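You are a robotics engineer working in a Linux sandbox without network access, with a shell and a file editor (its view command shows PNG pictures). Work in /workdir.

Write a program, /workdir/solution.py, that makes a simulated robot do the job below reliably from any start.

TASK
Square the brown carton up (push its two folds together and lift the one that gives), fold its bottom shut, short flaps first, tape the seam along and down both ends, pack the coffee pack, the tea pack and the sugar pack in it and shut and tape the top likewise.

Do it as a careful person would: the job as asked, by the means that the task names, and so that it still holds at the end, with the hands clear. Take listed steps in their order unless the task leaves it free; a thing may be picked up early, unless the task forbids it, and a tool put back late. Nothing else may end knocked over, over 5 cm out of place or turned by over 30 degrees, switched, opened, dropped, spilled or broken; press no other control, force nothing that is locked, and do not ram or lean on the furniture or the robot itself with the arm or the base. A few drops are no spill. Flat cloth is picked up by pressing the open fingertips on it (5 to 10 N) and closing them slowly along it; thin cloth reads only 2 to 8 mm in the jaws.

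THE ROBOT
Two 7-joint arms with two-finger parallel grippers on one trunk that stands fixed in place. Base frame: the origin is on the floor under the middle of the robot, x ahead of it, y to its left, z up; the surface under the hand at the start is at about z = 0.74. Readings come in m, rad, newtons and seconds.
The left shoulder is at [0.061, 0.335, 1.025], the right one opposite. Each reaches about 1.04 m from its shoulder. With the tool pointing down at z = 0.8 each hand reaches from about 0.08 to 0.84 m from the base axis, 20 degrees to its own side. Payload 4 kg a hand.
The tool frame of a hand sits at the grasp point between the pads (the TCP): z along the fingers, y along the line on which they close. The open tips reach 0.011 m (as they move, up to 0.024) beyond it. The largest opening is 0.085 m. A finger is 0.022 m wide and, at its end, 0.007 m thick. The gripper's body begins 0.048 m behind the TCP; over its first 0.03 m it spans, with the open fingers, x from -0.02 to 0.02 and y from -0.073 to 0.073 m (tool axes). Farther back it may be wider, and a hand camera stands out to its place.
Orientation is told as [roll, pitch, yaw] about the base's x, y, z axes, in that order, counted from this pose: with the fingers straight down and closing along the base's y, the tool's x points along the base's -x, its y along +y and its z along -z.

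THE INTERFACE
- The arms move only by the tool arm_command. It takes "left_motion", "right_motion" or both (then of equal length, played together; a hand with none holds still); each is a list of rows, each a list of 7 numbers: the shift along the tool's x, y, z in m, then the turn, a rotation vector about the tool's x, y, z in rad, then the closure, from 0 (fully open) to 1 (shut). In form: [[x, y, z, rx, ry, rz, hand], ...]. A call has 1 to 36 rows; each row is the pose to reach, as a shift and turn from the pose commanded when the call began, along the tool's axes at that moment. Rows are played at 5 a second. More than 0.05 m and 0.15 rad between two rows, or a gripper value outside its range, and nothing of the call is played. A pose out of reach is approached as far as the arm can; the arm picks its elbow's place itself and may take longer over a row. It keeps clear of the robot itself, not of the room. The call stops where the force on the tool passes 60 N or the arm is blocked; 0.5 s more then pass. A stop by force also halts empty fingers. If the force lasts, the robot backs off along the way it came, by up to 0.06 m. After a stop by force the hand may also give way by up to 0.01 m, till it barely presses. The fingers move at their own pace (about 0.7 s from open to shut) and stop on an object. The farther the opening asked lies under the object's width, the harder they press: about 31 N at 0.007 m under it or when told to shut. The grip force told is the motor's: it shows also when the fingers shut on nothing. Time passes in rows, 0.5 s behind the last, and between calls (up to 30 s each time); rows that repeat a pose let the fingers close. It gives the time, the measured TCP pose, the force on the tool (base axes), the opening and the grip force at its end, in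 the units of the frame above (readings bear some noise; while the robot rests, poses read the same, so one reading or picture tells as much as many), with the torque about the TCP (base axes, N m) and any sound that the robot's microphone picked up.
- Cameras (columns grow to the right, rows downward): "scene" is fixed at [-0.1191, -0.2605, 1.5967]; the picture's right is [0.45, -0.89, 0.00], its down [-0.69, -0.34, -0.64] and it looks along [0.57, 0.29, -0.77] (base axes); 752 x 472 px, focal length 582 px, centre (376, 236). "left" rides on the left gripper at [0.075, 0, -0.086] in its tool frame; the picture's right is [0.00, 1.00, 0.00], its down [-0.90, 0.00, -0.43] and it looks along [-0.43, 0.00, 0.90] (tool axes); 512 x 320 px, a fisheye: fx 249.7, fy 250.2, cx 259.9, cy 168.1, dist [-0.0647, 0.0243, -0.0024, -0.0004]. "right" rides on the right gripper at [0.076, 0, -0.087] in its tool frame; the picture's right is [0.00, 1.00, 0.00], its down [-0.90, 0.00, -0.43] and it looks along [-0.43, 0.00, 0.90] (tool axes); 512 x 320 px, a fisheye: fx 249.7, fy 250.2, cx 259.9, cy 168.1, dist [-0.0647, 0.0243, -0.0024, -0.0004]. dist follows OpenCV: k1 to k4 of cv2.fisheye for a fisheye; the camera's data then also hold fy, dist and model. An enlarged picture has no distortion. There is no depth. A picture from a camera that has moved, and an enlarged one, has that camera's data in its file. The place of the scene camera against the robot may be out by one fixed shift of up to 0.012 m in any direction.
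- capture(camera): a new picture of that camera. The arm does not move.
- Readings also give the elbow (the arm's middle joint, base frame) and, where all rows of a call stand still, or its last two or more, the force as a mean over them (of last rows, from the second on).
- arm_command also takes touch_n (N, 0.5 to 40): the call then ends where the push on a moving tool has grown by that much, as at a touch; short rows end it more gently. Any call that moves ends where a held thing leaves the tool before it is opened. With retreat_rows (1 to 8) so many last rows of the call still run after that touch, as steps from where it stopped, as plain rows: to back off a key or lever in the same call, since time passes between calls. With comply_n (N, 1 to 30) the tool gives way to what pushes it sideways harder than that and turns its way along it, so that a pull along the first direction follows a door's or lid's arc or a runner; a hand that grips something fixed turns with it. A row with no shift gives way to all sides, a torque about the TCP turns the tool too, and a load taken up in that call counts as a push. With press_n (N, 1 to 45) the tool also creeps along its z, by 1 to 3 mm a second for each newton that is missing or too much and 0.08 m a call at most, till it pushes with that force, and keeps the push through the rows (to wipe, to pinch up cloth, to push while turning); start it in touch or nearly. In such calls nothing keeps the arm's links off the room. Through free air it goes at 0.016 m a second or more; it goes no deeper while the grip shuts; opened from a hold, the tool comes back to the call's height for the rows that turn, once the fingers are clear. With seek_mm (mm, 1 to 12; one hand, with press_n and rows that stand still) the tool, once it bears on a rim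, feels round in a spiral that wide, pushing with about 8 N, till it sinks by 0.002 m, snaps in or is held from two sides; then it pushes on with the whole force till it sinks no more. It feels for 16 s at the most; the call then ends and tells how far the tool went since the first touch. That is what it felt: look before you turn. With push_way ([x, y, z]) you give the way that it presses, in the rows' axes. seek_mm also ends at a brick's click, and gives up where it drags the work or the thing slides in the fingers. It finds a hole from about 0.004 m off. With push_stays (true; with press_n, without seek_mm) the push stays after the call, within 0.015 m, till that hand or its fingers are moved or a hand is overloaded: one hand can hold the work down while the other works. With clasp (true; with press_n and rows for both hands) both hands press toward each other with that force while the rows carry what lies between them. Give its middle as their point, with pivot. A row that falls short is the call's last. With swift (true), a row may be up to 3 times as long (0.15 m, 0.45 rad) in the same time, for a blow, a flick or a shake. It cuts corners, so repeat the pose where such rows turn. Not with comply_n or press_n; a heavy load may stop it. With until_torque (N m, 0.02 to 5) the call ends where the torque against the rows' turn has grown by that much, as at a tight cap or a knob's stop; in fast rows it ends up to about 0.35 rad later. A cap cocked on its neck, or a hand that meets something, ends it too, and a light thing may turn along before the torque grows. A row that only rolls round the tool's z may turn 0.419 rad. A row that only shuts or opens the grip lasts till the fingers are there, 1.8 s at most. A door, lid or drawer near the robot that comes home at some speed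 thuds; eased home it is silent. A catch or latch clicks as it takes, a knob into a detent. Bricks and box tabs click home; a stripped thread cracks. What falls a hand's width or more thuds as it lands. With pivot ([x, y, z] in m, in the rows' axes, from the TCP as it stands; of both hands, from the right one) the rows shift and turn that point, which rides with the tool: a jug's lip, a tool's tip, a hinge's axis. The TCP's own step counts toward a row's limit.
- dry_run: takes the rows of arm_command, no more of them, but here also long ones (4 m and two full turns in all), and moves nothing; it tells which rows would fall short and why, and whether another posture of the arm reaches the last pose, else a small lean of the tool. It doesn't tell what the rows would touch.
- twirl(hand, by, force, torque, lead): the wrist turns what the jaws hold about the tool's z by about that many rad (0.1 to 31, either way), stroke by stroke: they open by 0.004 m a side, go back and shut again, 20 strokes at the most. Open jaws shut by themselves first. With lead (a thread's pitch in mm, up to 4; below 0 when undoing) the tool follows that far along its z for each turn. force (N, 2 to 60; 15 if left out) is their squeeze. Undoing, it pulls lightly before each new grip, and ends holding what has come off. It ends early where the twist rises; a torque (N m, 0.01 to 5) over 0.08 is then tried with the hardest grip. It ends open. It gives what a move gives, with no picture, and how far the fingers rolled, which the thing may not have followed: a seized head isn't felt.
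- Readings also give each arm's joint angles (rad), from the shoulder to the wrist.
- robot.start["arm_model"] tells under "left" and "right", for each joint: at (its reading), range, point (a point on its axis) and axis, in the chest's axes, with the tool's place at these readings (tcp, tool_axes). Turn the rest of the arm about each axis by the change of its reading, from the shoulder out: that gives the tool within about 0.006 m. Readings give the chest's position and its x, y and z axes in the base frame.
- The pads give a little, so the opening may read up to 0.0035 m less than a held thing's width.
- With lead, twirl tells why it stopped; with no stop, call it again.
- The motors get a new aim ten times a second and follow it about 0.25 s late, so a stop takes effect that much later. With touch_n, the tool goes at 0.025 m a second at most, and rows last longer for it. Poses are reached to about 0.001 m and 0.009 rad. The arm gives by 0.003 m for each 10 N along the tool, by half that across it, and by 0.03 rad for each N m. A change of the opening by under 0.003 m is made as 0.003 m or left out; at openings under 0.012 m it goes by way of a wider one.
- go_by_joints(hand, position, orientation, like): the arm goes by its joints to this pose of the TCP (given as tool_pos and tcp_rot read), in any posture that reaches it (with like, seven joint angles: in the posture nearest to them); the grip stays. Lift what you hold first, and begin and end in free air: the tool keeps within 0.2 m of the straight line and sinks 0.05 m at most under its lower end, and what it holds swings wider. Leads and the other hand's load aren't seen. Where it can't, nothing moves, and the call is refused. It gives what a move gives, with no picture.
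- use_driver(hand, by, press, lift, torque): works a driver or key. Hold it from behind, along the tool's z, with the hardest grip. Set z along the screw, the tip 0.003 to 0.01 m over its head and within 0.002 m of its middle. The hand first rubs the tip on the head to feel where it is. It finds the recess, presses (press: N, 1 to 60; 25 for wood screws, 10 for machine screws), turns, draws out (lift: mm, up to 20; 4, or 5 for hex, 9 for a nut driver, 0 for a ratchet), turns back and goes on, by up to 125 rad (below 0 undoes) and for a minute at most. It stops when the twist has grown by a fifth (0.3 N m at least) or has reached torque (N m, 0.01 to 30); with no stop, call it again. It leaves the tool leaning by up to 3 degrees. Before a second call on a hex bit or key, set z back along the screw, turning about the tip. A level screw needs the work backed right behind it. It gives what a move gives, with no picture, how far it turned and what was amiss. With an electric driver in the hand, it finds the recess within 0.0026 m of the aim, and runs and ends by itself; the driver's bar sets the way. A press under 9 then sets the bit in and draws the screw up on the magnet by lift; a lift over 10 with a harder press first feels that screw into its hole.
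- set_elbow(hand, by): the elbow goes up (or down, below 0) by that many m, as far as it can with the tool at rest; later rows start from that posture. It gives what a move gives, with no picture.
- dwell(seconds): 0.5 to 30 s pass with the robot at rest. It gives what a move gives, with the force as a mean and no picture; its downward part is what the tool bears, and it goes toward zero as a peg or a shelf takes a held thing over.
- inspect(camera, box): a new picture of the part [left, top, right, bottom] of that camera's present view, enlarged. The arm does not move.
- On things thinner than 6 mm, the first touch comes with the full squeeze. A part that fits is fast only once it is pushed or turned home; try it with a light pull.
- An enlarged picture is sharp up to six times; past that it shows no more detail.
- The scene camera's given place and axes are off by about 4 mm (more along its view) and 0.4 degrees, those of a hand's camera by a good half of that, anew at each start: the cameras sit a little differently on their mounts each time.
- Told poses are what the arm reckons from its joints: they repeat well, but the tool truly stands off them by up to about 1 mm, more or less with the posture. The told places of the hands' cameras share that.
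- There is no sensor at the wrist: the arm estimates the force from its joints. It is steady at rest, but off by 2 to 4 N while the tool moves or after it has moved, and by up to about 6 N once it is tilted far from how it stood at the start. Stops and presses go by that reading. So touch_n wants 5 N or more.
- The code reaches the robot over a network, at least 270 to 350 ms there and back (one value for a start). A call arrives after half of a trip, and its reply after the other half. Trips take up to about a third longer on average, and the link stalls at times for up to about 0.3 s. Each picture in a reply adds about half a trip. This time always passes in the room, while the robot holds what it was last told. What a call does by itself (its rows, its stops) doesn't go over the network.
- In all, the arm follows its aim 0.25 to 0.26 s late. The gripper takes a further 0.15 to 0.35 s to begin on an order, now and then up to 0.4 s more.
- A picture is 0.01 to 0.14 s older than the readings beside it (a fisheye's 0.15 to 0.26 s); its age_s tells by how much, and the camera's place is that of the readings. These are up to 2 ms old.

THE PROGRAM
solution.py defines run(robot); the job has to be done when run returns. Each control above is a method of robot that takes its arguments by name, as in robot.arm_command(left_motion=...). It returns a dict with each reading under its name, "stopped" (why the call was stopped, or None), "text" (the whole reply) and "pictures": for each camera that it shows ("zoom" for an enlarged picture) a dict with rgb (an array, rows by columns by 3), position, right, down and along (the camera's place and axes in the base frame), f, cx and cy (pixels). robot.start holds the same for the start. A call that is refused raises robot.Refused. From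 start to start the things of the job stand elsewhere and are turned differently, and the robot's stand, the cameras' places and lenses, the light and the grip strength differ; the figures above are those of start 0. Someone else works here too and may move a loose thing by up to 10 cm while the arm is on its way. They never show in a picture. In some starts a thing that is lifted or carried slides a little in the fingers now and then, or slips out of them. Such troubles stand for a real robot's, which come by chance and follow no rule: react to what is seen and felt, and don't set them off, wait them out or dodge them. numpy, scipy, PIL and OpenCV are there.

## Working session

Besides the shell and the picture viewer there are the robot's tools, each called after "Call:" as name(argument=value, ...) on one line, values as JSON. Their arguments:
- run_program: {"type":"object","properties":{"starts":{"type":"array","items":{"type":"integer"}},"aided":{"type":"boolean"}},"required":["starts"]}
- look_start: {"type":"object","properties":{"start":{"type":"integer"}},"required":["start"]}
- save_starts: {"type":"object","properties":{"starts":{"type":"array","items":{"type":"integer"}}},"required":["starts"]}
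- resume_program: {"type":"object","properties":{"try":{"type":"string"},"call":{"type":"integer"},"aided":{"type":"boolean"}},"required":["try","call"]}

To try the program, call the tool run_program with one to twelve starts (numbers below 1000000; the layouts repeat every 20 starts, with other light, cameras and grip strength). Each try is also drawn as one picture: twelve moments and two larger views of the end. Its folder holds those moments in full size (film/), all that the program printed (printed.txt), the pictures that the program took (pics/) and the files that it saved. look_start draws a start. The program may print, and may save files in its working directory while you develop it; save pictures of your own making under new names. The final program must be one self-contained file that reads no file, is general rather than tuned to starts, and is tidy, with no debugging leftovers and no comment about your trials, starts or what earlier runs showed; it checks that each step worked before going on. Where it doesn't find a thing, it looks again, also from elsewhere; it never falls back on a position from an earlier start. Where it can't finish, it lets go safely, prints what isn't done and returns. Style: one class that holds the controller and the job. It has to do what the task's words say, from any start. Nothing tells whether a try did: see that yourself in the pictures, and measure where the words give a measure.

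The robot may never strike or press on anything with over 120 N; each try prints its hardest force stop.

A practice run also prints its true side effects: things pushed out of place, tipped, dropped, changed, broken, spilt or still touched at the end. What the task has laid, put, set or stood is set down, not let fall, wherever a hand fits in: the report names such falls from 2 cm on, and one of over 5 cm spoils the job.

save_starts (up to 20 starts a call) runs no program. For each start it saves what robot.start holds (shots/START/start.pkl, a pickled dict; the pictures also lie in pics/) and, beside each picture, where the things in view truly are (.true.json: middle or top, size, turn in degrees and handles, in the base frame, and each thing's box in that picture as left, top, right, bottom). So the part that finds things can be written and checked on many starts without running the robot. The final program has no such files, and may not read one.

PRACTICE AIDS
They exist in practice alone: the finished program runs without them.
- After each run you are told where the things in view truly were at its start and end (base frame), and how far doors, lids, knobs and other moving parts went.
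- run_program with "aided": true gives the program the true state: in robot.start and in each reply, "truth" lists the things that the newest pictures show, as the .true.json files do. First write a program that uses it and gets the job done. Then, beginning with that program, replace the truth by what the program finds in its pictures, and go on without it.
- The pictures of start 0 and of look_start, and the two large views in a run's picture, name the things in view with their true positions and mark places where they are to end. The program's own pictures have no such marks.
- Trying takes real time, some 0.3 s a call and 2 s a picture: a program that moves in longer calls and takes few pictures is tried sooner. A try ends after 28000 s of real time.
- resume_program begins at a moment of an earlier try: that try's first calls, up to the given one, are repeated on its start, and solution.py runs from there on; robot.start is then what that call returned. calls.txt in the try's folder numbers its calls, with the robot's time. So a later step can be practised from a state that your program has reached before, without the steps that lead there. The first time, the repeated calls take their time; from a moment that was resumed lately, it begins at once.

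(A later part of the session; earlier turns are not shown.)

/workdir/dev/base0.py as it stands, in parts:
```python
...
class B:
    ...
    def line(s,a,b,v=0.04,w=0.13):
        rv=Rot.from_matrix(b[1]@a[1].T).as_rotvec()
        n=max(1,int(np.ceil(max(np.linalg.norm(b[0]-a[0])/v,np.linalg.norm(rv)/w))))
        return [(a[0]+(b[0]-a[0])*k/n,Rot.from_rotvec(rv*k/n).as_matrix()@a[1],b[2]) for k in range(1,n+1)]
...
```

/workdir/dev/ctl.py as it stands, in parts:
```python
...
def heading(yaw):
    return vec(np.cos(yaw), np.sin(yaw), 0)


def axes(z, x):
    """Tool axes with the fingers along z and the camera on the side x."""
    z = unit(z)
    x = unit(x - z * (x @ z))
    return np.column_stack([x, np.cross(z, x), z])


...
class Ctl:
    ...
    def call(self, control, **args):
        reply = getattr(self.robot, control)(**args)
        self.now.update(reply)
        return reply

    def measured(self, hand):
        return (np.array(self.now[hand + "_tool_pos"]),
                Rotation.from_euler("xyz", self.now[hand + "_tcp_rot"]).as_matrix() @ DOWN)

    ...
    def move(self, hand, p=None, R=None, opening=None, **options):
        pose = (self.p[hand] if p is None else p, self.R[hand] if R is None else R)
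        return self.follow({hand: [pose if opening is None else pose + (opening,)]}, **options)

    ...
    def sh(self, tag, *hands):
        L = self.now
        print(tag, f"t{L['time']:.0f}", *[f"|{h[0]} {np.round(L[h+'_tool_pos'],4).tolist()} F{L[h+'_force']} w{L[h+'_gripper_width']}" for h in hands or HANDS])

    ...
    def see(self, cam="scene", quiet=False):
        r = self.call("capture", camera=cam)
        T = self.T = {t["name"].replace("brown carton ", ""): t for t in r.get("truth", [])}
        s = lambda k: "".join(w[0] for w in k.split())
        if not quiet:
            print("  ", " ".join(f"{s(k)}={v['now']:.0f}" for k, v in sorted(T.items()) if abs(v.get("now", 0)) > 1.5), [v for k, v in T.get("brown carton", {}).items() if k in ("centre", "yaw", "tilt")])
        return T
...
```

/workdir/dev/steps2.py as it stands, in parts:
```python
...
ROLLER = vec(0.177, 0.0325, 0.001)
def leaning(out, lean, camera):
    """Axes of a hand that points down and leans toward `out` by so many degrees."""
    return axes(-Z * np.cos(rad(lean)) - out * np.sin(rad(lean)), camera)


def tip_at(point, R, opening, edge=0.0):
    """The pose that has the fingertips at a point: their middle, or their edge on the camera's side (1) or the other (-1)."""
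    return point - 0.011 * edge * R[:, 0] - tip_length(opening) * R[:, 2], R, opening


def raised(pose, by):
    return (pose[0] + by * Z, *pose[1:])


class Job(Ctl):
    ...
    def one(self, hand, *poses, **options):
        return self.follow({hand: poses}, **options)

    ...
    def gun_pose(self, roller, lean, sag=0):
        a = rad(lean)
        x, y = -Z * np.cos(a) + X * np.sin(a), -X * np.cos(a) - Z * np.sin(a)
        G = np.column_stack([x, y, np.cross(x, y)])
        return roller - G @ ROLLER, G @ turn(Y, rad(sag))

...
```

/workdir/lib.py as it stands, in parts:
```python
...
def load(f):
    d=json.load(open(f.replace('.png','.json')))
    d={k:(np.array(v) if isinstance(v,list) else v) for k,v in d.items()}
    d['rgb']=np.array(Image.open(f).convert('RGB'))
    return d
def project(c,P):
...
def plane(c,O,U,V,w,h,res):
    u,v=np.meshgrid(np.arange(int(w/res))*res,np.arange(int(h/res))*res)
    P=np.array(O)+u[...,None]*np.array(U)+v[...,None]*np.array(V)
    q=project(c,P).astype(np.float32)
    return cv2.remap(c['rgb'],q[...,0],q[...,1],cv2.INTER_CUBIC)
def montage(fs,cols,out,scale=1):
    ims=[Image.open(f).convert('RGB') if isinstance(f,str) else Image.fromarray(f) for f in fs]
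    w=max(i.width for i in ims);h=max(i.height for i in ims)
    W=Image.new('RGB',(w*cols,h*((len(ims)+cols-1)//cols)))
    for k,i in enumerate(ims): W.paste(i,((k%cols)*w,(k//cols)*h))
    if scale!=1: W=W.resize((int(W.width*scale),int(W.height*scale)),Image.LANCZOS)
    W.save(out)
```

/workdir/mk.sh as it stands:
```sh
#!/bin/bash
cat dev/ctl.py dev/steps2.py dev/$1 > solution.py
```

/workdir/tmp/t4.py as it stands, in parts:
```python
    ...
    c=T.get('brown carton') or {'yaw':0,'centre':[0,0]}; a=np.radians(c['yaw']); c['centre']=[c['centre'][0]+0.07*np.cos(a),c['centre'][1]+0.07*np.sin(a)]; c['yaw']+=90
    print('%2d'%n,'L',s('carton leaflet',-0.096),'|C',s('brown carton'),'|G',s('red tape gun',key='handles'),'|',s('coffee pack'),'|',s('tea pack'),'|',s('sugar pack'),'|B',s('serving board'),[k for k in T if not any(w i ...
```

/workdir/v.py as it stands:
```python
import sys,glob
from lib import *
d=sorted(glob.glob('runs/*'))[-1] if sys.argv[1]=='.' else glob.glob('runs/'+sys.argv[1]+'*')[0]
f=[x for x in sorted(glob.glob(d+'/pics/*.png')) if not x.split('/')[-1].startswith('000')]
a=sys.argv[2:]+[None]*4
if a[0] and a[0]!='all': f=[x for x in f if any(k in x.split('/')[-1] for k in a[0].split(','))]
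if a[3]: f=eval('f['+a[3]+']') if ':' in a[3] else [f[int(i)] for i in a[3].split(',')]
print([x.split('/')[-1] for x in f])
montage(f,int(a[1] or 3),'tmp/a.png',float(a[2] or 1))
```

View /workdir/tmp/a.png

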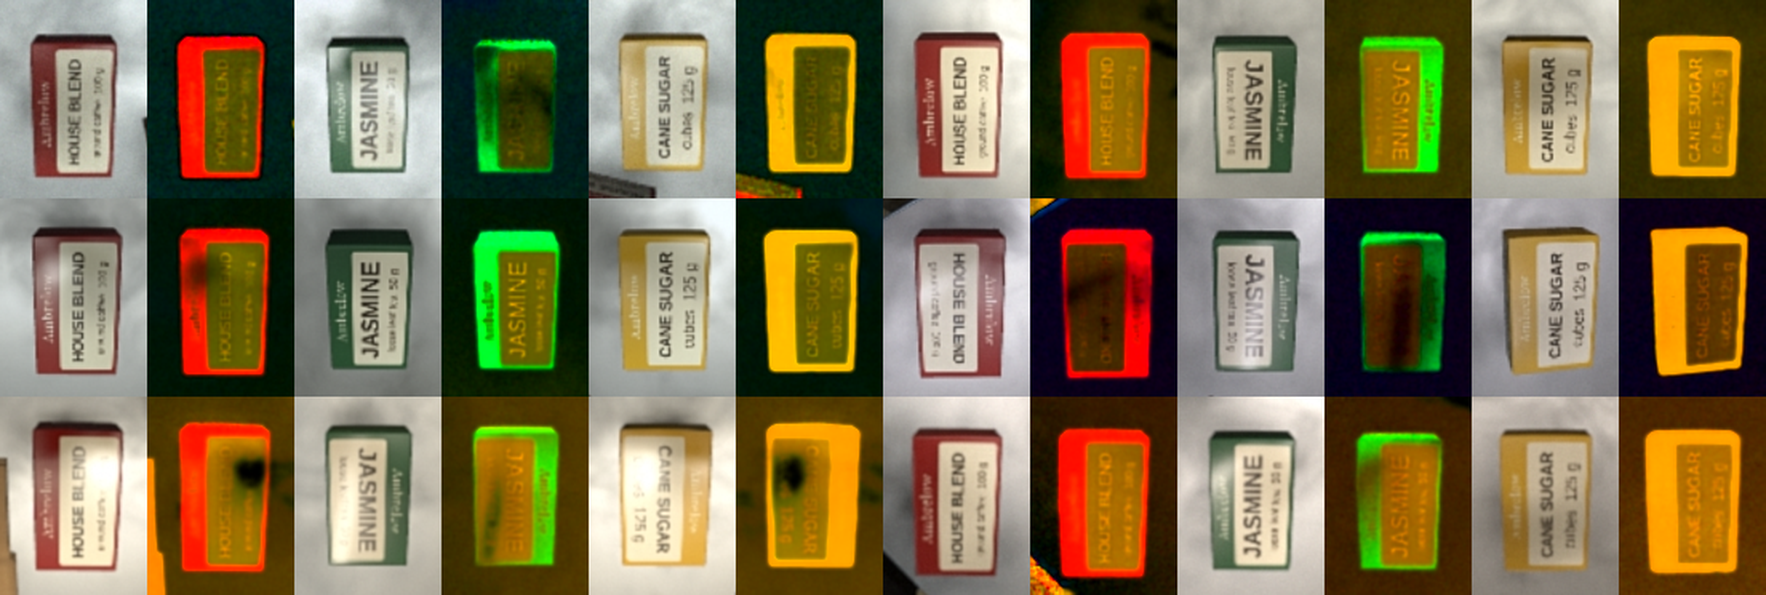

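```bash
cd /workdir && cat > tmp/m.py <<'EOF'
import pickle,glob
from lib import *
def wb(c):
    f=cv2.GaussianBlur(c['rgb'].astype(np.float32),(0,0),0.6)+2
    gx,gy=np.meshgrid(np.arange(0.3,0.75,0.01),np.arange(-0.6,0.3,0.01))
    q=project(c,np.dstack([gx,gy,0*gx+0.74]).reshape(-1,3)).round().astype(int)
    ok=(q[:,0]>=0)&(q[:,0]<512)&(q[:,1]>=0)&(q[:,1]<320); px=f[q[ok,1],q[ok,0]]
    px=px[(px.max(1)<248)&(px.min(1)>70)&(px.min(1)>0.8*px.max(1))]
    g=np.median(px/px.mean(1,keepdims=True),0)
    return f/g,g
for n in (0,2,3,11,15,18):
    L=pickle.load(open(f'runs/035_start{n}/log.pkl','rb'))
    for tag,h,c,T in L:
        f,g=wb(c); hsv=cv2.cvtColor((f/300).astype(np.float32),cv2.COLOR_RGB2HSV); s=f'{n} {tag[:6]} {h[0]} {np.round(g,3)}'
        for k in ('brown carton back wall','sugar pack','coffee pack','tea pack','serving board'):
            if k in T:
                q=project(c,T[k]['centre']).astype(int); r=8 if 'wall' in k else 40 if tag==k else 18
                p=hsv[max(0,q[1]-r):q[1]+r,max(0,q[0]-r):q[0]+r].reshape(-1,3); p=p[(p[:,1]>0.2)&(p[:,2]>0.12)]
                if len(p)>10:
                    hh=(p[:,0]+90)%360-90
                    s+=f' |{k[:5]} h{np.percentile(hh,15):.0f},{np.median(hh):.0f},{np.percentile(hh,85):.0f} s{np.median(p[:,1]):.2f}'
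        if tag in('survey','sugar pack') and h=='left' or (h=='right' and tag=='survey' and c['position'][1]>-0.4): print(s)
EOF
./t tmp/m.py
```

```text
0 survey l [0.968 1.017 1.017] |brown h32,33,33 s0.45 |sugar h39,40,41 s0.42 |coffe h3,8,18 s0.40 |tea p h39,123,132 s0.27 |servi h20,21,23 s0.39
0 survey r [1.003 1.02  0.98 ] |brown h33,33,33 s0.45 |sugar h28,40,42 s0.39 |coffe h4,14,35 s0.43 |tea p h68,115,126 s0.28 |servi h24,24,25 s0.65
0 survey l [0.968 1.016 1.017] |sugar h39,40,40 s0.42 |coffe h4,6,8 s0.29 |tea p h111,119,124 s0.23
0 sugar  l [0.984 1.021 0.995] |sugar h38,39,41 s0.40 |coffe h3,6,14 s0.42 |tea p h119,127,133 s0.31 |servi h22,31,40 s0.38
2 survey l [1.024 1.015 0.962] |brown h32,33,33 s0.45 |sugar h38,41,44 s0.43 |coffe h2,5,21 s0.53 |tea p h39,116,127 s0.27 |servi h21,23,24 s0.46
2 survey r [0.992 1.017 0.99 ] |brown h32,32,33 s0.46 |sugar h38,40,42 s0.38 |coffe h3,5,21 s0.49 |tea p h42,105,116 s0.24 |servi h23,24,25 s0.63
2 survey l [1.017 1.015 0.97 ] |sugar h39,40,43 s0.34 |coffe h3,7,19 s0.47 |tea p h38,96,115 s0.25
2 sugar  l [1.026 1.017 0.958] |brown h32,32,33 s0.45 |sugar h38,40,41 s0.51 |coffe h20,38,40 s0.23 |tea p h38,100,129 s0.24 |servi h22,24,25 s0.62
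3 survey l [0.986 1.022 0.993] |brown h32,33,33 s0.44 |sugar h39,41,43 s0.39 |coffe h4,11,23 s0.37 |tea p h33,103,130 s0.29 |servi h19,22,23 s0.45
3 survey r [1.009 1.019 0.973] |brown h34,34,35 s0.43 |sugar h40,42,45 s0.37 |coffe h4,8,22 s0.48 |tea p h110,122,127 s0.26 |servi h24,25,26 s0.63
3 survey l [0.986 1.019 0.996] |brown h33,33,34 s0.44 |sugar h40,42,43 s0.46 |coffe h3,6,15 s0.36 |tea p h92,122,131 s0.29
3 sugar  l [0.997 1.021 0.981] |brown h33,33,34 s0.42 |sugar h41,42,43 s0.52 |coffe h2,4,10 s0.34 |tea p h121,130,133 s0.35
11 survey l [0.997 0.986 1.018] |brown h33,33,34 s0.42 |sugar h28,32,41 s0.23 |coffe h2,6,24 s0.52 |tea p h100,125,131 s0.30 |servi h20,23,24 s0.49
11 survey r [0.996 0.991 1.013] |brown h33,33,34 s0.42 |sugar h40,42,43 s0.50 |coffe h3,6,12 s0.35 |tea p h109,122,129 s0.25 |servi h23,24,25 s0.62
11 survey l [0.999 0.986 1.015] |sugar h42,43,43 s0.55 |coffe h2,4,8 s0.35 |tea p h116,126,131 s0.27
11 sugar  l [0.99  0.988 1.024] |brown h32,32,33 s0.44 |sugar h39,40,41 s0.45 |coffe h1,5,35 s0.49 |tea p h35,111,127 s0.27 |servi h2,26,32 s0.46
15 survey l [1.046 1.016 0.937] |brown h32,32,32 s0.45 |sugar h36,40,42 s0.42 |coffe h10,19,33 s0.37 |tea p h39,112,122 s0.29 |servi h19,22,23 s0.43
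15 survey r [0.988 1.019 0.993] |brown h31,32,33 s0.45 |sugar h33,40,42 s0.37 |coffe h5,12,30 s0.43 |tea p h100,117,127 s0.26 |servi h23,24,25 s0.62
15 survey l [1.051 1.015 0.934] |sugar h39,41,42 s0.39 |coffe h3,13,25 s0.41 |tea p h100,116,124 s0.24
15 sugar  l [1.056 1.017 0.927] |brown h33,33,33 s0.43 |sugar h38,39,41 s0.41 |coffe h5,7,14 s0.42 |tea p h41,107,119 s0.26 |servi h22,23,25 s0.58
18 survey l [1.047 1.004 0.949] |brown h32,33,33 s0.44 |sugar h39,41,42 s0.43 |coffe h3,6,34 s0.44 |tea p h39,85,123 s0.24 |servi h19,22,23 s0.45
18 survey r [1.04  0.996 0.966] |brown h32,33,34 s0.44 |sugar h40,42,43 s0.50 |coffe h5,12,23 s0.36 |tea p h102,122,131 s0.29 |servi h23,24,25 s0.62
18 survey l [1.047 1.003 0.951] |sugar h40,42,43 s0.40 |coffe h3,10,23 s0.41 |tea p h40,112,123 s0.23
18 sugar  l [1.063 1.003 0.933] |brown h33,34,34 s0.42 |sugar h40,42,43 s0.57 |coffe h39,41,42 s0.38 |tea p h41,42,43 s0.56 |servi h23,25,26 s0.63
```

```bash
mkdir -p /workdir/src && cd /workdir && cat > src/vis0.py <<'EOF'
import numpy as np, cv2
X, Y, Z = np.eye(3)
TABLE=0.74
rad=np.radians
def vec(*a): return np.array(a,float)

COLOURS = {"red": (2, 15, 0.16), "brown": (31, 8, 0.24), "yellow": (46, 9.5, 0.24), "green": (125, 55, 0.11)}

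def project(view, points):
    d = points - view["position"]
    x, y, z = d @ view["right"], d @ view["down"], d @ view["along"]
    r = np.hypot(x, y) + 1e-9
    angle = np.arctan2(r, z)
    scale = angle * np.polyval([*view["dist"][::-1], 1], angle * angle) / r
    return view["cx"] + view["f"] * x * scale, view["cy"] + view["fy"] * y * scale

def sample(view, image, points):
    u, v = project(view, points)
    return cv2.remap(image, u.astype(np.float32), v.astype(np.float32), cv2.INTER_LINEAR)

def cuboid(low, high, step=0.012):
    low, high, rows = np.array(low, float), np.array(high, float), []
    for k in range(3):
        i, j = (k + 1) % 3, (k + 2) % 3
        count = int(round((high[k] - low[k]) / step))
        for a in (-1, 1):
            for b in (-1, 1):
                for s in (np.arange(count) + 0.5) / max(count, 1):
                    share = np.zeros(3)
                    share[[k, i, j]] = s, a > 0, b > 0
                    rows.append([low + share * (high - low), a * np.eye(3)[i], b * np.eye(3)[j]])
    return np.array(rows)

def disc(centre, radius, count=24):
    a = np.arange(count) * 2 * np.pi / count
    return np.array([[centre + radius * d, d, d] for d in np.c_[np.cos(a), np.sin(a), 0 * a]])

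def tint(view, colour, fill=0.0):
    hue, spread, least = COLOURS[colour]
    h, s, v = np.moveaxis(view["hsv"], 2, 0)
    off = abs((h - hue + 180) % 360 - 180)
    image = np.clip((spread - off) / 3 + 0.5, 0, 1) * np.clip((s / least - 1) * 1.5 + 0.5, 0, 1) * np.clip(v / 0.04 - 1, 0, 1)
    if fill:
        size = int(fill * view["f"] / (view["position"][2] - TABLE)) * 2 + 1
        image = cv2.morphologyEx(image, cv2.MORPH_CLOSE, cv2.getStructuringElement(cv2.MORPH_ELLIPSE, (size, size)))
    return image

def agreement(view, image, shape, poses, reach):
    c, s = np.cos(poses[:, 2:]), np.sin(poses[:, 2:])
    P, A, B = (np.stack([c * v[:, 0] - s * v[:, 1], s * v[:, 0] + c * v[:, 1], 0 * c + v[:, 2]], -1) for v in shape.swapaxes(0, 1))
    P += np.c_[poses[:, :2], np.full(len(poses), TABLE)][:, None]
    sight = view["position"] - P
    outline = (((A * sight).sum(-1) > 0) != ((B * sight).sum(-1) > 0)) | (shape[:, 1] == shape[:, 2]).all(1)
    out = 0.7 * reach * (A + B)
    return (outline * (sample(view, image, P - out) - sample(view, image, P + out))).sum(1) / outline.sum(1)

def fit(views, images, shape, guess, span, swing):
    size = np.hypot(*shape[:, 0, :2].T).max()
    best, step = np.array(guess, float), span / 3
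    turns = int(np.ceil(swing * size / step))
    shifts = 3
    while step > 0.0003:
        grid = np.mgrid[-shifts:shifts + 1, -shifts:shifts + 1, -turns:turns + 1].reshape(3, -1).T * vec(step, step, step / size)
        reach = max(1.2 * step, 0.002)
        scores = np.array([agreement(v, i, shape, best + grid, reach) for v, i in zip(views, images)])
        total = scores.sum(0)
        best = best + grid[total >= total.max() - 0.004].mean(0) if step < span / 4 else best + grid[total.argmax()]
        step, shifts, turns = step / 2, 2, 2
    return best, max(agreement(v, i, shape, best[None], 0.004)[0] for v, i in zip(views, images))

CELL = 0.005
GRID = np.dstack([*np.mgrid[0.1:1.0:CELL, -0.9:0.6:CELL], np.full((180, 300), TABLE)])

def blobs(views, images, height, width, allowed, count):
    seen = np.max([sample(v, i, GRID + height * Z) for v, i in zip(views, images)], 0) * allowed
    peak = cv2.GaussianBlur(seen, (0, 0), 0.4 * width / CELL) - cv2.GaussianBlur(seen, (0, 0), 1.2 * width / CELL)
    tops = np.argwhere((peak == cv2.dilate(peak, np.ones((9, 9)))) & (peak > 0.08))
    return [GRID[i, j, :2] for i, j in sorted(tops, key=lambda t: -peak[t[0], t[1]])[:count]]
EOF
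cat > tmp/p1.py <<'EOF'
import pickle,time
exec(open('src/vis0.py').read())
PACKS={'coffee pack':('red',(0.09,0.052,0.04)),'tea pack':('green',(0.085,0.05,0.038)),'sugar pack':('yellow',(0.088,0.054,0.032))}
def cast(views):
    px=np.vstack([sample(v,v['rgb'],GRID[40:130,60:240]).reshape(-1,3) for v in views]).astype(float)
    px=px[(px.max(1)<248)&(px.min(1)>70)&(px.min(1)>0.8*px.max(1))]
    return np.median(px/px.mean(1,keepdims=True),0)
def prep(n):
    L=pickle.load(open(f'runs/035_start{n}/log.pkl','rb')); T={}
    for l in L: T.update(l[3])
    G={h:cast([l[2] for l in L[:4] if l[1]==h]) for h in ('left','right')}
    for tag,h,v,_ in L:
        v['hsv']=cv2.cvtColor(((cv2.GaussianBlur(v['rgb'].astype(np.float32),(0,0),0.6)+2)/G[h]/255).astype(np.float32),cv2.COLOR_RGB2HSV)
    return L,T
def err(p,c,yaw,per=180): return f"{(p[0]-c[0])*1e3:5.1f} {(p[1]-c[1])*1e3:5.1f} {(np.degrees(p[2])-yaw+per/2)%per-per/2:5.1f}"
GUN=np.vstack([disc(vec(0.131,0.0265,0.058),0.036),[r for r in cuboid((-0.06,-0.011,0.013),(0.072,0.011,0.045)) if r[0,0]<0.065]])
FLAT=cuboid((-0.1205,-0.172,0),(0.1205,0.172,0.008),0.02)
if __name__=='__main__':
  for n in (0,2,3,11,15,18):
    L,T=prep(n); V=[l[2] for l in L[:4]]
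    edge=T['serving board']['centre'][0]-0.25; allowed=(GRID[...,0]>edge)&(GRID[...,1]<T['serving board']['centre'][1]-0.2)
    t0=time.time()
    for name,(col,s) in PACKS.items():
        shape=cuboid((-s[0]/2,-s[1]/2,0),(s[0]/2,s[1]/2,s[2])); I=[tint(v,col,0.025) for v in V]
        F=sorted([fit(V,I,shape,(*c,0),0.024,np.pi/2) for c in blobs(V,I,s[2],0.05,allowed,3)],key=lambda f:-f[1])
        v=[l[2] for l in L if l[0]==name]; p,sc=fit(v,[tint(v[0],col,0.025)],shape,F[0][0],0.015,0.3)
        print(n,name[:3],err(F[0][0],T[name]['centre'],T[name]['yaw']),np.round([f[1] for f in F],2),'close',err(p,T[name]['centre'],T[name]['yaw']),round(sc,2))
    I=[tint(v,'brown') for v in V]; c=T['brown carton']; yaw=rad(c['yaw']); cc=np.array(c['centre'][:2])+0.07*vec(np.cos(yaw),np.sin(yaw))
    F=sorted([fit(V,I,FLAT,(*c,0),0.045,np.pi/2) for c in blobs(V,I,0.005,0.24,allowed,2)],key=lambda f:-f[1])
    print(n,'flat',err(F[0][0],cc,c['yaw']+90),np.round([f[1] for f in F],2),[err(fit([v],[i],FLAT,F[0][0],0.01,0.05)[0],cc,c['yaw']+90) for v,i in zip(V[1:3],I[1:3])])
    I=[tint(v,'red') for v in V]; g=T['red tape gun']; H=GUN.copy(); H[:,0]-=vec(0.131,0.0265,0); yaw=rad(g['yaw'])
    gc=np.array(g['handles'][0][:2])+0.131*vec(np.cos(yaw),np.sin(yaw))+0.0265*vec(-np.sin(yaw),np.cos(yaw))
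    F=sorted([fit(V,I,H,(*c,0),0.024,np.pi) for c in blobs(V,I,0.058,0.07,allowed,3)],key=lambda f:-f[1])
    v=[L[4][2]]; p,sc=fit(v,[tint(v[0],'red')],H,F[0][0],0.015,0.1)
    print(n,'gun',err(F[0][0],gc,g['yaw'],360),np.round([f[1] for f in F],2),'close',err(p,gc,g['yaw']),round(sc,2),'time',round(time.time()-t0,1))
EOF
./t tmp/p1.py
```

```text
0 cof  -1.2  -1.0  -1.4 [0.64 0.39 0.35] close   4.7   0.1  -0.1 0.94
0 tea  -2.2   0.7   0.9 [0.76 0.14 0.11] close   3.1   3.2   1.5 0.56
0 sug  -1.5  -0.5  -0.7 [0.87 0.45 0.29] close   1.2  -3.0  -0.0 0.92
0 flat  -0.4   7.2  -0.5 [0.57 0.1 ] [' -0.4   2.7  -0.6', ' -1.5   7.3  -0.1']
0 gun   0.5  -0.8   0.1 [1.   0.27 0.12] close  -0.7   1.9  -0.4 1.0 time 3.2
2 cof   0.0  -3.3  -0.3 [1.   0.27 0.19] close   0.3  -2.2  -0.1 1.0
2 tea  -0.2  -3.5   0.2 [0.7  0.13 0.07] close   1.4  -1.6  -0.5 0.97
2 sug   1.1  -2.6  -0.2 [0.79 0.44 0.42] close   3.5   0.3  -0.7 0.99
2 flat   7.0  -6.2   0.1 [0.67 0.21] ['  6.4  -6.1   0.0', ' -0.9  -5.2  -0.3']
2 gun   3.1  -1.5  -0.6 [1.   0.27 0.25] close   1.2   2.3  -0.6 1.0 time 2.6
3 cof   0.0  -0.0  -0.6 [0.86 0.42 0.31] close   0.7   1.4  -0.2 1.0
3 tea   0.7  -3.2   0.4 [0.95 0.18 0.13] close   1.3  -0.6  -0.0 1.0
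3 sug  -0.3  -3.3  -0.6 [0.98 0.35 0.31] close   1.7  -0.0   0.3 1.0
3 flat   2.4  -6.2   0.9 [0.76 0.15] ['  4.1  -7.5   0.7', ' -1.5  -5.2  -0.5']
3 gun  -0.0   1.2   1.6 [0.97 0.23 0.19] close   2.6   4.0   0.7 1.0 time 2.6
11 cof  -0.5  -0.5   1.7 [0.78 0.48 0.32] close   2.0   0.9   0.4 1.0
11 tea   2.5   0.5   0.8 [0.68 0.13 0.09] close   1.6   0.0  -0.1 0.95
11 sug   3.2  -0.5  -0.8 [0.49 0.49 0.16] close   2.6  -1.6  -0.1 1.0
11 flat  -2.7  -5.8  -0.4 [0.7  0.15] [' -3.8  -6.4   0.2', '  1.4  -4.0   0.7']
11 gun   0.6  -1.8   0.3 [1.   0.3  0.22] close   2.8  -0.8  -0.1 1.0 time 2.7
15 cof  -3.0   0.3  -0.1 [0.76 0.43 0.3 ] close  -1.1   1.4  -0.2 0.98
15 tea  -1.5  -0.0   0.4 [0.85 0.25 0.08] close  -0.9   2.4  -0.6 0.78
15 sug  -4.0   3.3  -0.4 [0.92 0.34 0.31] close  -2.6   0.8  -0.6 0.86
15 flat  -0.4  -5.0   1.1 [0.7  0.24] ['  0.1  -7.2   0.8', ' -4.8  -1.9  -0.5']
15 gun  -1.4   0.1   0.4 [0.92 0.23 0.12] close  -0.7  -0.2  -0.1 0.97 time 2.6
18 cof  -4.5  -1.0  -0.7 [0.9  0.4  0.33] close  -2.2  -1.0  -0.3 0.9
18 tea  -3.5  -3.3  -0.5 [0.71 0.2  0.07] close   1.2  -1.8   0.0 0.92
18 sug   0.3  -2.8  -0.8 [1.   0.3  0.18] close   1.8  -1.0   0.3 1.0
18 flat  -1.6  -5.2  -0.6 [0.84 0.12] ['  0.3  -1.3   0.2', ' -3.3  -6.2  -0.9']
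18 gun  -1.9  -1.3  -0.2 [1.   0.31 0.23] close   0.2  -1.5  -0.1 1.0 time 2.5
```

```bash
cd /workdir && cat > tmp/p2.py <<'EOF'
exec(open('tmp/p1.py').read().replace("__name__=='__main__'","0"))
from lib import montage
ims=[]
for n in (0,2,3,11,15,18):
    L,T=prep(n); c=T['brown carton']; yaw=rad(c['yaw']+90); u=vec(-np.sin(yaw),np.cos(yaw),0); w=vec(np.cos(yaw),np.sin(yaw),0)
    cc=vec(*c['centre'][:2],TABLE+0.005)-0.07*u
    s=str(n)
    for l in L[1:4]:
        v=l[2]; im=tint(v,'brown'); t=np.arange(-0.2,0.2,0.0005)
        def ends(a,b,offs):
            pr=np.mean([sample(v,im,(cc+t[:,None]*a+o*b)[None])[0] for o in offs],0); k=np.where(pr>0.5)[0]; return t[k[0]]*1e3,t[k[-1]]*1e3
        s+=f" |{l[1][0]} wall {ends(u,w,[-0.03,0,0.03])[0]:.0f},{ends(u,w,[-0.03,0,0.03])[1]:.0f} flap {ends(u,w,[-0.08,0.08])[0]:.0f},{ends(u,w,[-0.08,0.08])[1]:.0f} x {ends(w,u,[-0.1,-0.05,0.1])[0]:.0f},{ends(w,u,[-0.1,-0.05,0.1])[1]:.0f}"
    print(s)
    # room
    V=[l[2] for l in L[:4]]
    hsv=np.array([sample(v,cv2.cvtColor(v['hsv'],cv2.COLOR_HSV2RGB),GRID) for v in V])
    bright=hsv.mean(-1); warm=(hsv[...,0]-hsv[...,2])/(hsv[...,0]+hsv[...,2]+0.02)
    top=((warm<0.028)&(bright>0.17)&(hsv[...,1]<1.1*hsv[...,0]+0.03)).astype(np.uint8)
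    top=np.max([cv2.morphologyEx(t,cv2.MORPH_OPEN,np.ones((5,5),np.uint8)) for t in top],0)
    b=np.log(bright+0.02); step=np.median((b[:,2:]-b[:,:-2])[:,:,60:220]*(bright[:,:-2,60:220]>0.02),axis=2).sum(0)
    print('   edge',GRID[step[:70].argmax()+1,0,0],T['serving board']['centre'][0]-0.25,np.sort(step[:70])[::-1][:5].round(2))
    im=np.dstack([top*255]*3).astype(np.uint8)
    if 'carton leaflet' in T:
        g=T['carton leaflet']; a=rad(g['yaw']); d=vec(np.cos(a),np.sin(a)); nn=vec(d[1],-d[0]); f=np.array(g['centre'][:2])+0.0965*nn
        pts=[(int((p[1]+0.9)/CELL),int((p[0]-0.1)/CELL)) for p in (f-0.21*d,f+0.21*d)]; cv2.line(im,*pts,(255,0,0),1)
    ims.append(im[::-1,::-1].copy())
montage(ims,3,'tmp/a.png',1.5)
EOF
./t tmp/p2.py
```

```text
0 |r wall -169,173 flap -166,169 x -132,120 |l wall -169,170 flap -163,166 x -125,119 |r wall -165,178 flap -162,175 x -120,120
   edge 0.20500000000000002 0.18 [1.64 1.5  1.3  1.12 0.54]
2 |r wall -200,170 flap -166,167 x -115,200 |l wall -178,168 flap -142,165 x -121,200 |r wall -172,169 flap -77,166 x -113,92
   edge 0.36 0.32999999999999996 [2.9  1.74 1.12 0.42 0.37]
3 |r wall -100,167 flap -89,164 x -117,125 |l wall -184,172 flap -180,168 x -123,122 |r wall -171,169 flap -167,166 x -118,125
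   edge 0.30500000000000005 0.28 [2.35 1.78 0.5  0.19 0.19]
11 |r wall -172,168 flap -168,165 x -119,123 |l wall -177,172 flap -174,168 x -118,131 |r wall -170,166 flap -167,13 x -122,119
   edge 0.405 0.38 [3.14 1.57 1.51 0.46 0.43]
15 |r wall -167,168 flap -164,165 x -116,122 |l wall -178,173 flap -176,170 x -125,121 |r wall -170,164 flap -166,162 x -117,122
   edge 0.26 0.22999999999999998 [1.76 1.71 1.44 0.91 0.83]
18 |r wall -172,173 flap -168,169 x -123,200 |l wall -182,170 flap -180,166 x -125,200 |r wall -166,177 flap -162,175 x -122,200
   edge 0.2 0.18 [2.39 2.39 1.78 0.75 0.35]
```

View /workdir/tmp/a.png

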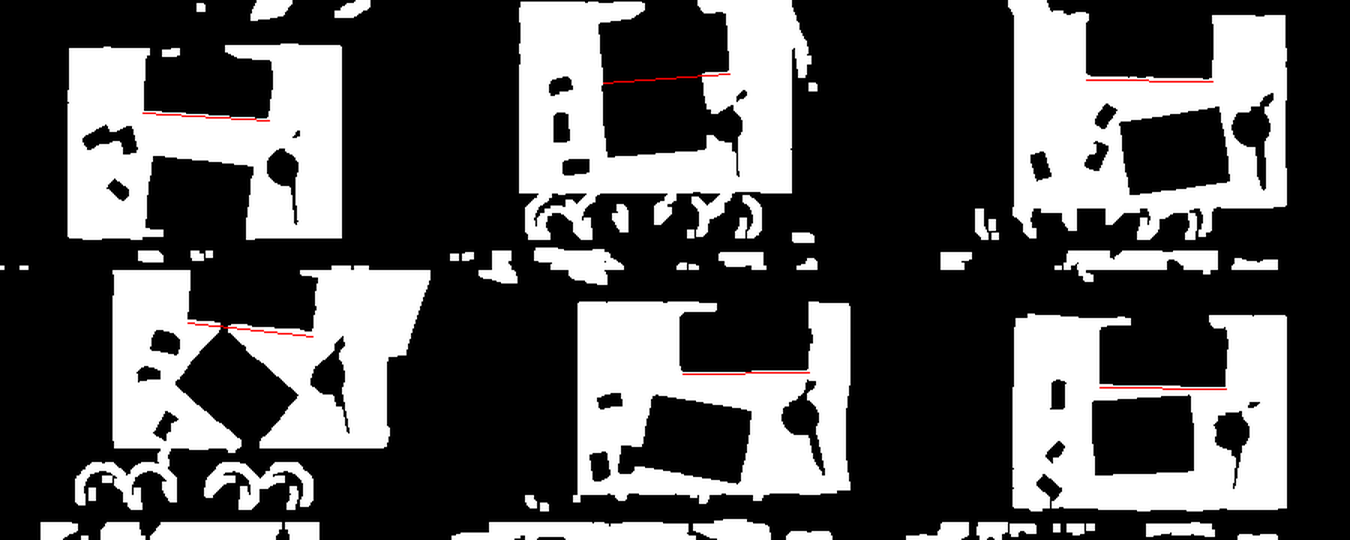

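```bash
cd /workdir
cat > tmp/m.py <<'EOF'
from lib import *
ims=[]
for f in ('387','406','443'):
    c=load(f'runs/034_start5/pics/{f}_zoom.png')
    im=plane(c,(0.454-0.1035,0.021+0.09,0.86),(0,-1,0),(0,0,-1),0.18,0.13,0.0004)
    ims.append(np.clip(im.astype(float)*2.5,0,255).astype(np.uint8))
montage(ims,3,'tmp/a.png',1)
EOF
./t tmp/m.py; sed -n 1,24p runs/032_start5/printed.txt; grep -h -o "grip_force[^,]*" -r runs/034_start5/*.txt | head -3
```

```text
hold t297 |l [0.3967, 0.0156, 0.9343] F[1.0, 1.3, 8.6] w0.0615
   bbf=90 bw=91 fbf=90 lbf=90 rbf=90 [[0.454, -0.054, 0.861], 0.0, 90]
grip t301 |r [0.4244, -0.4251, 0.7696] F[0.7, -1.3, 0.5] w0.0221
   q [1.0, 0.3, 0.0, 2.0, 0.6, 0.7, -1.4] [-0.4, 0.9, -0.1, 1.8, -1.2, 1.7, -0.5]
ready [0.0, 0.5, 0.2] [4.8, 1.4, -4.3] 0.25 0.0221
   q [1.0, 0.3, 0.0, 2.0, 0.6, 0.7, -1.4] [-0.0, 1.0, -0.2, 1.4, -1.5, 1.4, -0.7]
on [3.4, -1.5, 1.2] [8.2, 1.5, -4.5] -0.92 0.0224
   ! heard: rip, rip
wall [2.5, -2.0, -0.3] [6.9, 0.8, -5.7] -0.69 0.0224
corner [0.0, 0.5, 0.3] [3.7, 2.3, -4.5] 0.23 0.0221
(0.06, 0.008) [-0.1, 0.2, 0.9] [5.4, 0.8, -0.4] 0.37 0.0221
   ! heard: rip, rip
(0.03, np.float64(0.007)) [0.0, -0.6, 2.0] [3.3, 1.5, 2.6] 0.29 0.0221
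   stop stopped in row 3 (left hand): the held thing left the tool; the commanded pose is now the measured one
   ! heard: rip
(-0.01, np.float64(0.0068)) [-0.6, -0.6, 2.1] [3.9, 0.7, -1.4] 0.42 0.0221
   ! heard: rip, rip
(-0.05, np.float64(0.0055)) [-0.2, -0.7, 3.1] [2.3, 1.4, 2.3] 0.21 0.0221
   ! heard: rip
(-0.09, np.float64(0.0052)) [0.3, -0.8, 3.4] [3.3, 0.9, 2.3] 0.27 0.0221
   ! heard: snap
cut [0.7, -0.8, 1.7] [0.8, 3.0, -4.8] 0.08 0.0221
down t355 |r [0.4253, -0.4256, 0.7717] F[1.9, -1.3, -2.8] w0.0221
   bbf=90 bw=91 fbf=90 lbf=90 lw=89 rbf=90 rw=89 [[0.453, -0.054, 0.861], 0.0, 90]
```

View /workdir/tmp/a.png

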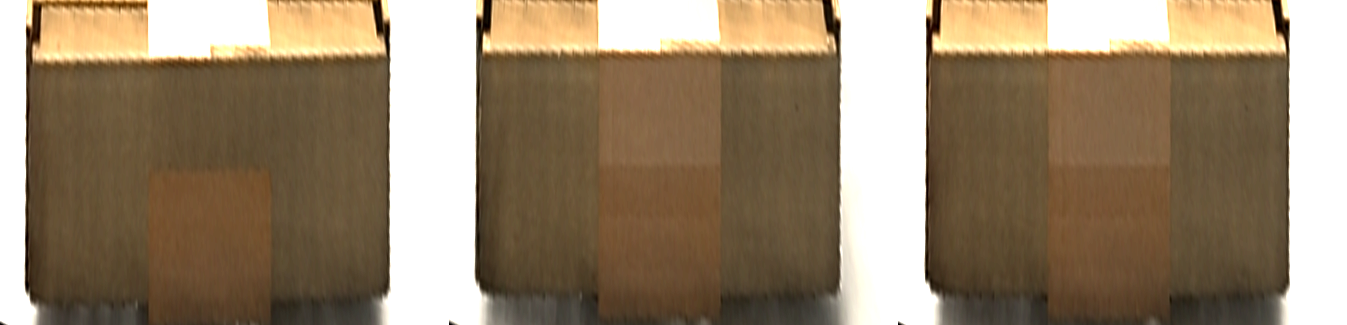

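```bash
cd /workdir && cat > dev/r.py <<'EOF'
def run(robot):
    self=j=Job(robot)
    rim=TABLE+0.1045; c=vec(0.454,0.021,0); handle=vec(0.366,-0.427,0.769); yaw=0
    top = rim + 0.0025
    hold = lambda up: tip_at(c - 0.06 * X + (top + up) * Z, leaning(-X, 25, X), 0.06, -1)
    gun = lambda x, z, lean=0: self.gun_pose(c + x * X + (top + z) * Z, lean)
    grip = (handle + 0.061 * heading(yaw) + 0.001 * Z, axes(-Z, heading(yaw)))
    def st(tag):
        L = self.now; p, R = self.measured("right"); r=p+R@ROLLER-c-top*Z
        print(tag, np.round(r*1000,1).tolist(), np.round((p - self.p["right"]) * 1000, 1).tolist(), L["right_force"], L["right_ft_torque"][1], L["right_gripper_width"])
    self.reach("right", raised(grip, 0.2) + (0.05,), [grip, gun(0.14, -0.06), gun(-0.09, 0.01, -12)])
    self.reach("left", hold(0.1), [hold(0)])
    self.one("left", hold(0.06), hold(-0.008), speed=0.05); self.sh("hold", "left")
    self.one("right", grip, speed=0.1); self.move("right", opening=0); print(self.now['right_grip_force']); self.see("right", True)
    high = raised(grip, 0.2)
    self.one("right", high, speed=0.1); self.see("right", True)
    p, R = gun(0.135, 0.03)
    spot = vec(c[0] + 0.05, c[1] - 0.2, 1.02)
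    self.one("right", (spot, axes(-Z, X)), (spot, R), speed=0.15, spin=0.5)
    self.one("right", (vec(p[0], spot[1], p[2]), R), (p, R), gun(0.135, -0.05), speed=0.15); st("ready"); self.see("right", True)
    print('RESUME HERE',self.now['time'])
    for x in (0.12,0.116,0.113,0.110,0.107,0.104):
        self.one("right", gun(x, -0.05), speed=0.02); st(x)
    for z in (-0.045,-0.04,-0.03,-0.02,-0.01,-0.005):
        self.one("right", gun(0.104, z), speed=0.02); st(z)
    self.one("right", gun(0.104, 0.003), gun(0.102, 0.011), gun(0.092, 0.009), speed=0.02); st("corner")
    way=(self.R['right'].T@-Z).tolist()
    r=self.call('arm_command',right_motion=[[0,0,0,0,0,0,1]]*8,press_n=4,push_way=way); print(r['text'][:600]); self.p['right']=self.measured('right')[0]; st('press')
    r=self.call('arm_command',right_motion=[[0,0.005*k,0,0,0,0,1] for k in range(1,13)],press_n=4,push_way=way); print(r['text'][:600]); self.p['right']=self.measured('right')[0]; st('press')
EOF
./mk.sh r.py
```

```text
(no output)
```

Call:
resume_program(try="033_start5", call=298)

```text
start 5: the program ran to its end; ended at 829 s after 28 calls; force stops 0; side effects: carton back top is still touched; carton front top is still touched; tape gun is still touched; picture: runs/036_start5/film.png
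truly, at the start (base frame, m): brown carton middle [0.446, -0.056, 0.742], turned -76.0 degrees; coffee pack middle [0.324, 0.219, 0.76], turned 125.0 degrees; brown carton inside top [0.403, -0.067, 0.813], turned -76.0 degrees; tea pack middle [0.453, 0.131, 0.759], turned -40.0 degrees; sugar pack middle [0.668, 0.156, 0.756], turned 117.0 degrees; brown carton back wall middle [0.48, -0.191, 0.751], turned to 178.0 degrees (shut 90.0, open 0.0); brown carton back top flap middle [0.564, -0.17, 0.751], turned to 0.0 degrees (shut 90.0, open 0.0); brown carton back bottom flap middle [0.396, -0.212, 0.751], turned to 0.0 degrees (shut 90.0, open 0.0); brown carton front top flap middle [0.53, -0.035, 0.742], turned to 0.0 degrees (shut 90.0, open 0.0); carton leaflet middle [0.766, -0.149, 0.873], turned -92.0 degrees; brown carton left wall middle [0.438, -0.026, 0.748], turned to 2.0 degrees (shut 90.0, open 0.0); red tape gun middle [0.457, -0.407, 0.769], turned 0.0 degrees; brown carton left top flap middle [0.518, -0.006, 0.748], turned to 0.0 degrees (shut 90.0, open 0.0); brown carton front bottom flap middle [0.362, -0.077, 0.742], turned to 0.0 degrees (shut 90.0, open 0.0); brown carton left bottom flap middle [0.359, -0.047, 0.748], turned to 0.0 degrees (shut 90.0, open 0.0); serving board middle [0.48, 0.465, 0.748], turned -90.0 degrees
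truly, at the end (base frame, m): brown carton middle [0.453, 0.095, 0.792], turned 0.0 degrees; coffee pack middle [0.407, 0.023, 0.767], turned -180.0 degrees; tea pack middle [0.538, 0.228, 0.759], turned 12.0 degrees; sugar pack middle [0.501, 0.023, 0.791], turned 180.0 degrees; brown carton left top flap middle [0.387, 0.023, 0.839], turned to 89.9 degrees (shut 90.0, open 0.0); red tape gun middle [0.536, 0.024, 0.999], turned 89.0 degrees; brown carton back top flap middle [0.454, -0.013, 0.843], turned to 90.2 degrees (shut 90.0, open 0.0); brown carton front top flap middle [0.453, 0.059, 0.843], turned to 90.2 degrees (shut 90.0, open 0.0); brown carton left wall middle [0.352, 0.023, 0.792], turned to 89.4 degrees (shut 90.0, open 0.0); brown carton back wall middle [0.454, -0.049, 0.792], turned to 90.6 degrees (shut 90.0, open 0.0); brown carton right top flap middle [0.52, 0.022, 0.839], turned to 89.9 degrees (shut 90.0, open 0.0); brown carton back bottom flap middle [0.454, -0.013, 0.742], turned to 90.0 degrees (shut 90.0, open 0.0); brown carton front bottom flap middle [0.453, 0.059, 0.742], turned to 90.0 degrees (shut 90.0, open 0.0); brown carton right bottom flap middle [0.52, 0.022, 0.745], turned to 89.7 degrees (shut 90.0, open 0.0); brown carton right wall middle [0.555, 0.022, 0.792], turned to 89.4 degrees (shut 90.0, open 0.0); carton leaflet middle [0.766, -0.149, 0.873], turned -92.0 degrees
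truly, parts that move: brown carton back wall turns from 90 (shut) to 0 (open) degrees: 178 at the start, 90.6 to 178 on the way, 90.6 at the end; brown carton back top flap turns from 90 (shut) to 0 (open) degrees: 0 at the start, 0 to 90.2 on the way, 90.2 at the end; brown carton back bottom flap turns from 90 (shut) to 0 (open) degrees: 0 at the start, 0 to 90 on the way, 90 at the end; brown carton front top flap turns from 90 (shut) to 0 (open) degrees: 0 at the start, 0 to 90.2 on the way, 90.2 at the end; brown carton left wall turns from 90 (shut) to 0 (open) degrees: 2 at the start, 2 to 89.4 on the way, 89.4 at the end; brown carton left top flap turns from 90 (shut) to 0 (open) degrees: 0 at the start, 0 to 89.9 on the way, 89.9 at the end; brown carton front bottom flap turns from 90 (shut) to 0 (open) degrees: 0 at the start, 0 to 90 on the way, 90 at the end; brown carton left bottom flap turns from 90 (shut) to 0 (open) degrees: 0 at the start, 0 to 0 on the way, 0 at the end
d t787 |l [0.3972, 0.0196, 0.8657] F[2.9, 1.2, 10.8] w0.0619
30.9
ready [135.1, 0.0, -49.2] [0.1, 0.0, 0.8] [3.9, 1.1, -3.1] 0.14 0.0221
RESUME HERE 806.2
0.12 [120.2, 0.1, -49.9] [0.2, 0.1, 0.1] [2.8, -0.6, -3.7] 0.31 0.0221
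0.116 [116.4, -0.0, -49.4] [0.4, -0.1, 0.6] [2.8, 0.0, -4.2] 0.14 0.0221
0.113 [116.3, -0.5, -50.9] [1.1, 0.0, -0.5] [5.0, 0.6, -3.8] -0.16 0.0221
0.11 [116.2, -0.7, -50.4] [2.2, -0.5, 0.3] [6.6, -0.3, -2.7] -0.39 0.0221
   ! heard: rip
0.107 [114.8, -0.9, -50.0] [2.9, -0.9, 0.8] [7.1, 0.2, -4.4] -0.66 0.0221
0.104 [112.6, -1.6, -49.4] [2.8, -1.5, 1.6] [8.6, 1.3, -3.8] -0.78 0.0224
-0.045 [112.5, -1.8, -45.7] [2.9, -1.3, 0.2] [8.0, 2.1, -6.2] -0.68 0.0224
   ! heard: rip
-0.04 [112.4, -1.5, -41.0] [3.0, -1.0, -0.1] [7.7, 0.8, -5.0] -0.78 0.0224
-0.03 [112.1, -1.6, -30.9] [2.7, -1.0, 0.0] [7.1, 1.3, -6.0] -0.48 0.0224
   ! heard: rip
-0.02 [112.3, -1.9, -20.4] [2.7, -1.3, 0.5] [7.9, -0.1, -5.2] -0.71 0.0224
-0.01 [111.7, -1.7, -10.9] [2.4, -1.2, 0.0] [7.6, -0.5, -7.5] -0.82 0.0224
-0.005 [111.9, -1.7, -5.4] [2.3, -1.2, 0.5] [9.5, -0.9, -6.8] -0.78 0.0224
corner [92.0, 0.6, 10.1] [0.0, 0.6, 1.1] [3.9, 0.9, 1.4] 0.24 0.0221
time: 826.0
left_tool_pos: [0.3963, 0.0192, 0.8647]
left_tcp_rot: [0.002, 0.438, -3.14]
left_force: [1.3, 0.8, 9.6]
left_mean force: [1.24, 0.7, 9.64]
left_ft_torque: [-0.21, 0.52, 0.0]
left_gripper_width: 0.0619
left_grip_force: 2.1
left_joint angles: [1.058, 0.464, 0.099, 2.058, 0.735, 0.476, -1.611]
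left_elbow: [0.158, 0.1679, 1.4009]
right_tool_pos: [0.5783, 0.0195, 1.0342]
right_tcp_rot: [0.405, -1.571, 1.166]
right_force: [4.3, 1.5, 0.2]
right_mean force: [4.12, 1.59, -0.24]
right_ft_torque: [-0.3, 0.25, 0.33]
right_gripper_width: 0.0221
right_grip_force: 30.5
right_joint angles: [-0.049
press [91.8, -0.5, 10.2] [0.0, 0.0, 0.0] [4.3, 1.5, 0.2] 0.25 0.0221
time: 829.2
left_tool_pos: [0.3963, 0.0192, 0.8646]
left_tcp_rot: [0.002, 0.438, -3.14]
left_force: [1.4, 0.6, 9.1]
left_ft_torque: [-0.2, 0.52, 0.02]
left_gripper_width: 0.0619
left_grip_force: 2.6
left_joint angles: [1.058, 0.464, 0.099, 2.058, 0.735, 0.476, -1.613]
left_elbow: [0.158, 0.1679, 1.4009]
right_tool_pos: [0.5183, 0.0207, 1.0338]
right_tcp_rot: [0.55, -1.571, 1.021]
right_force: [4.6, -0.2, 0.4]
right_ft_torque: [-0.29, 0.12, 0.39]
right_gripper_width: 0.0221
right_grip_force: 30.9
right_joint angles: [-0.065, 0.845, -0.232, 1.81, -1.567, 1.374, -0.494]
right_elbow: [0.373, -0.35
press [31.8, 0.7, 9.8] [0.0, 0.0, 0.0] [4.6, -0.2, 0.4] 0.12 0.0221
```

```bash
cd /workdir
python3 v.py . right 3 1; grep -n "touch\|stopped" -r runs/0*/printed.txt | grep -v "stop touch" | cut -c1-230 | sort -t: -k3 -u | head -12
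```

```text
['363_right.png', '365_right.png', '368_right.png']
runs/014_start5/printed.txt:11:   stop stopped in row 10 (right hand): the arm was blocked; the commanded pose is now the measured one
runs/014_start5/printed.txt:13:   stop stopped in row 11 (right hand): the arm was blocked; the commanded pose is now the measured one
runs/016_start5/printed.txt:15:   stop stopped in row 2 (left hand): the held thing left the tool; the commanded pose is now the measured one
runs/031_start5/printed.txt:17:   stop stopped in row 3 (left hand): the held thing left the tool; the commanded pose is now the measured one
runs/026_start5/printed.txt:32:   stop stopped in row 3 (right hand): the force on the tool passed its limit at 63 N (the readings are from after the stop); the commanded pose is now the measured one
runs/028_start5/printed.txt:57:   stop stopped in row 3 (right hand): the held thing left the tool; the commanded pose is now the measured one
runs/013_start5/printed.txt:5:   stop stopped in row 4 (right hand): the held thing left the tool; the commanded pose is now the measured one
runs/028_start5/printed.txt:13:   stop stopped in row 8 (right hand): the held thing left the tool; the commanded pose is now the measured one
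runs/015_start5/printed.txt:23:   stop stopped in row 9 (right hand): the held thing left the tool; the commanded pose is now the measured one
runs/005_start5/printed.txt:23:L touch t 5.9 | l p[0.4189, 0.0535, 0.7641] r[-0.002, 0.0, 0.244] F[0.2, 2.1, 0.6] T[-0.33, 0.01, 0.08] w0.0 gf25.1 | r p[0.5101, -0.314, 0.8867] r[0.435, 0.0, 0.243] F[0.6, -0.1, 0.1] T[-0.02, 0.1, 
runs/005_start5/printed.txt:25:R touch t 9.7 | l p[0.4192, 0.0538, 0.7658] r[-0.002, 0.0, 0.244] F[0.1, 1.1, -0.5] T[-0.2, 0.01, -0.08] w0.0 gf24.9 | r p[0.5105, -0.3134, 0.7814] r[0.431, 0.0, 0.244] F[1.1, 1.5, 3.7] T[-0.18, 0.2,
runs/007_start1/printed.txt:3:STOP stopped in row 10 (left hand): the force on the tool changed by as much as was asked; the commanded pose now lies on the row's line, as far along as the tool got
```

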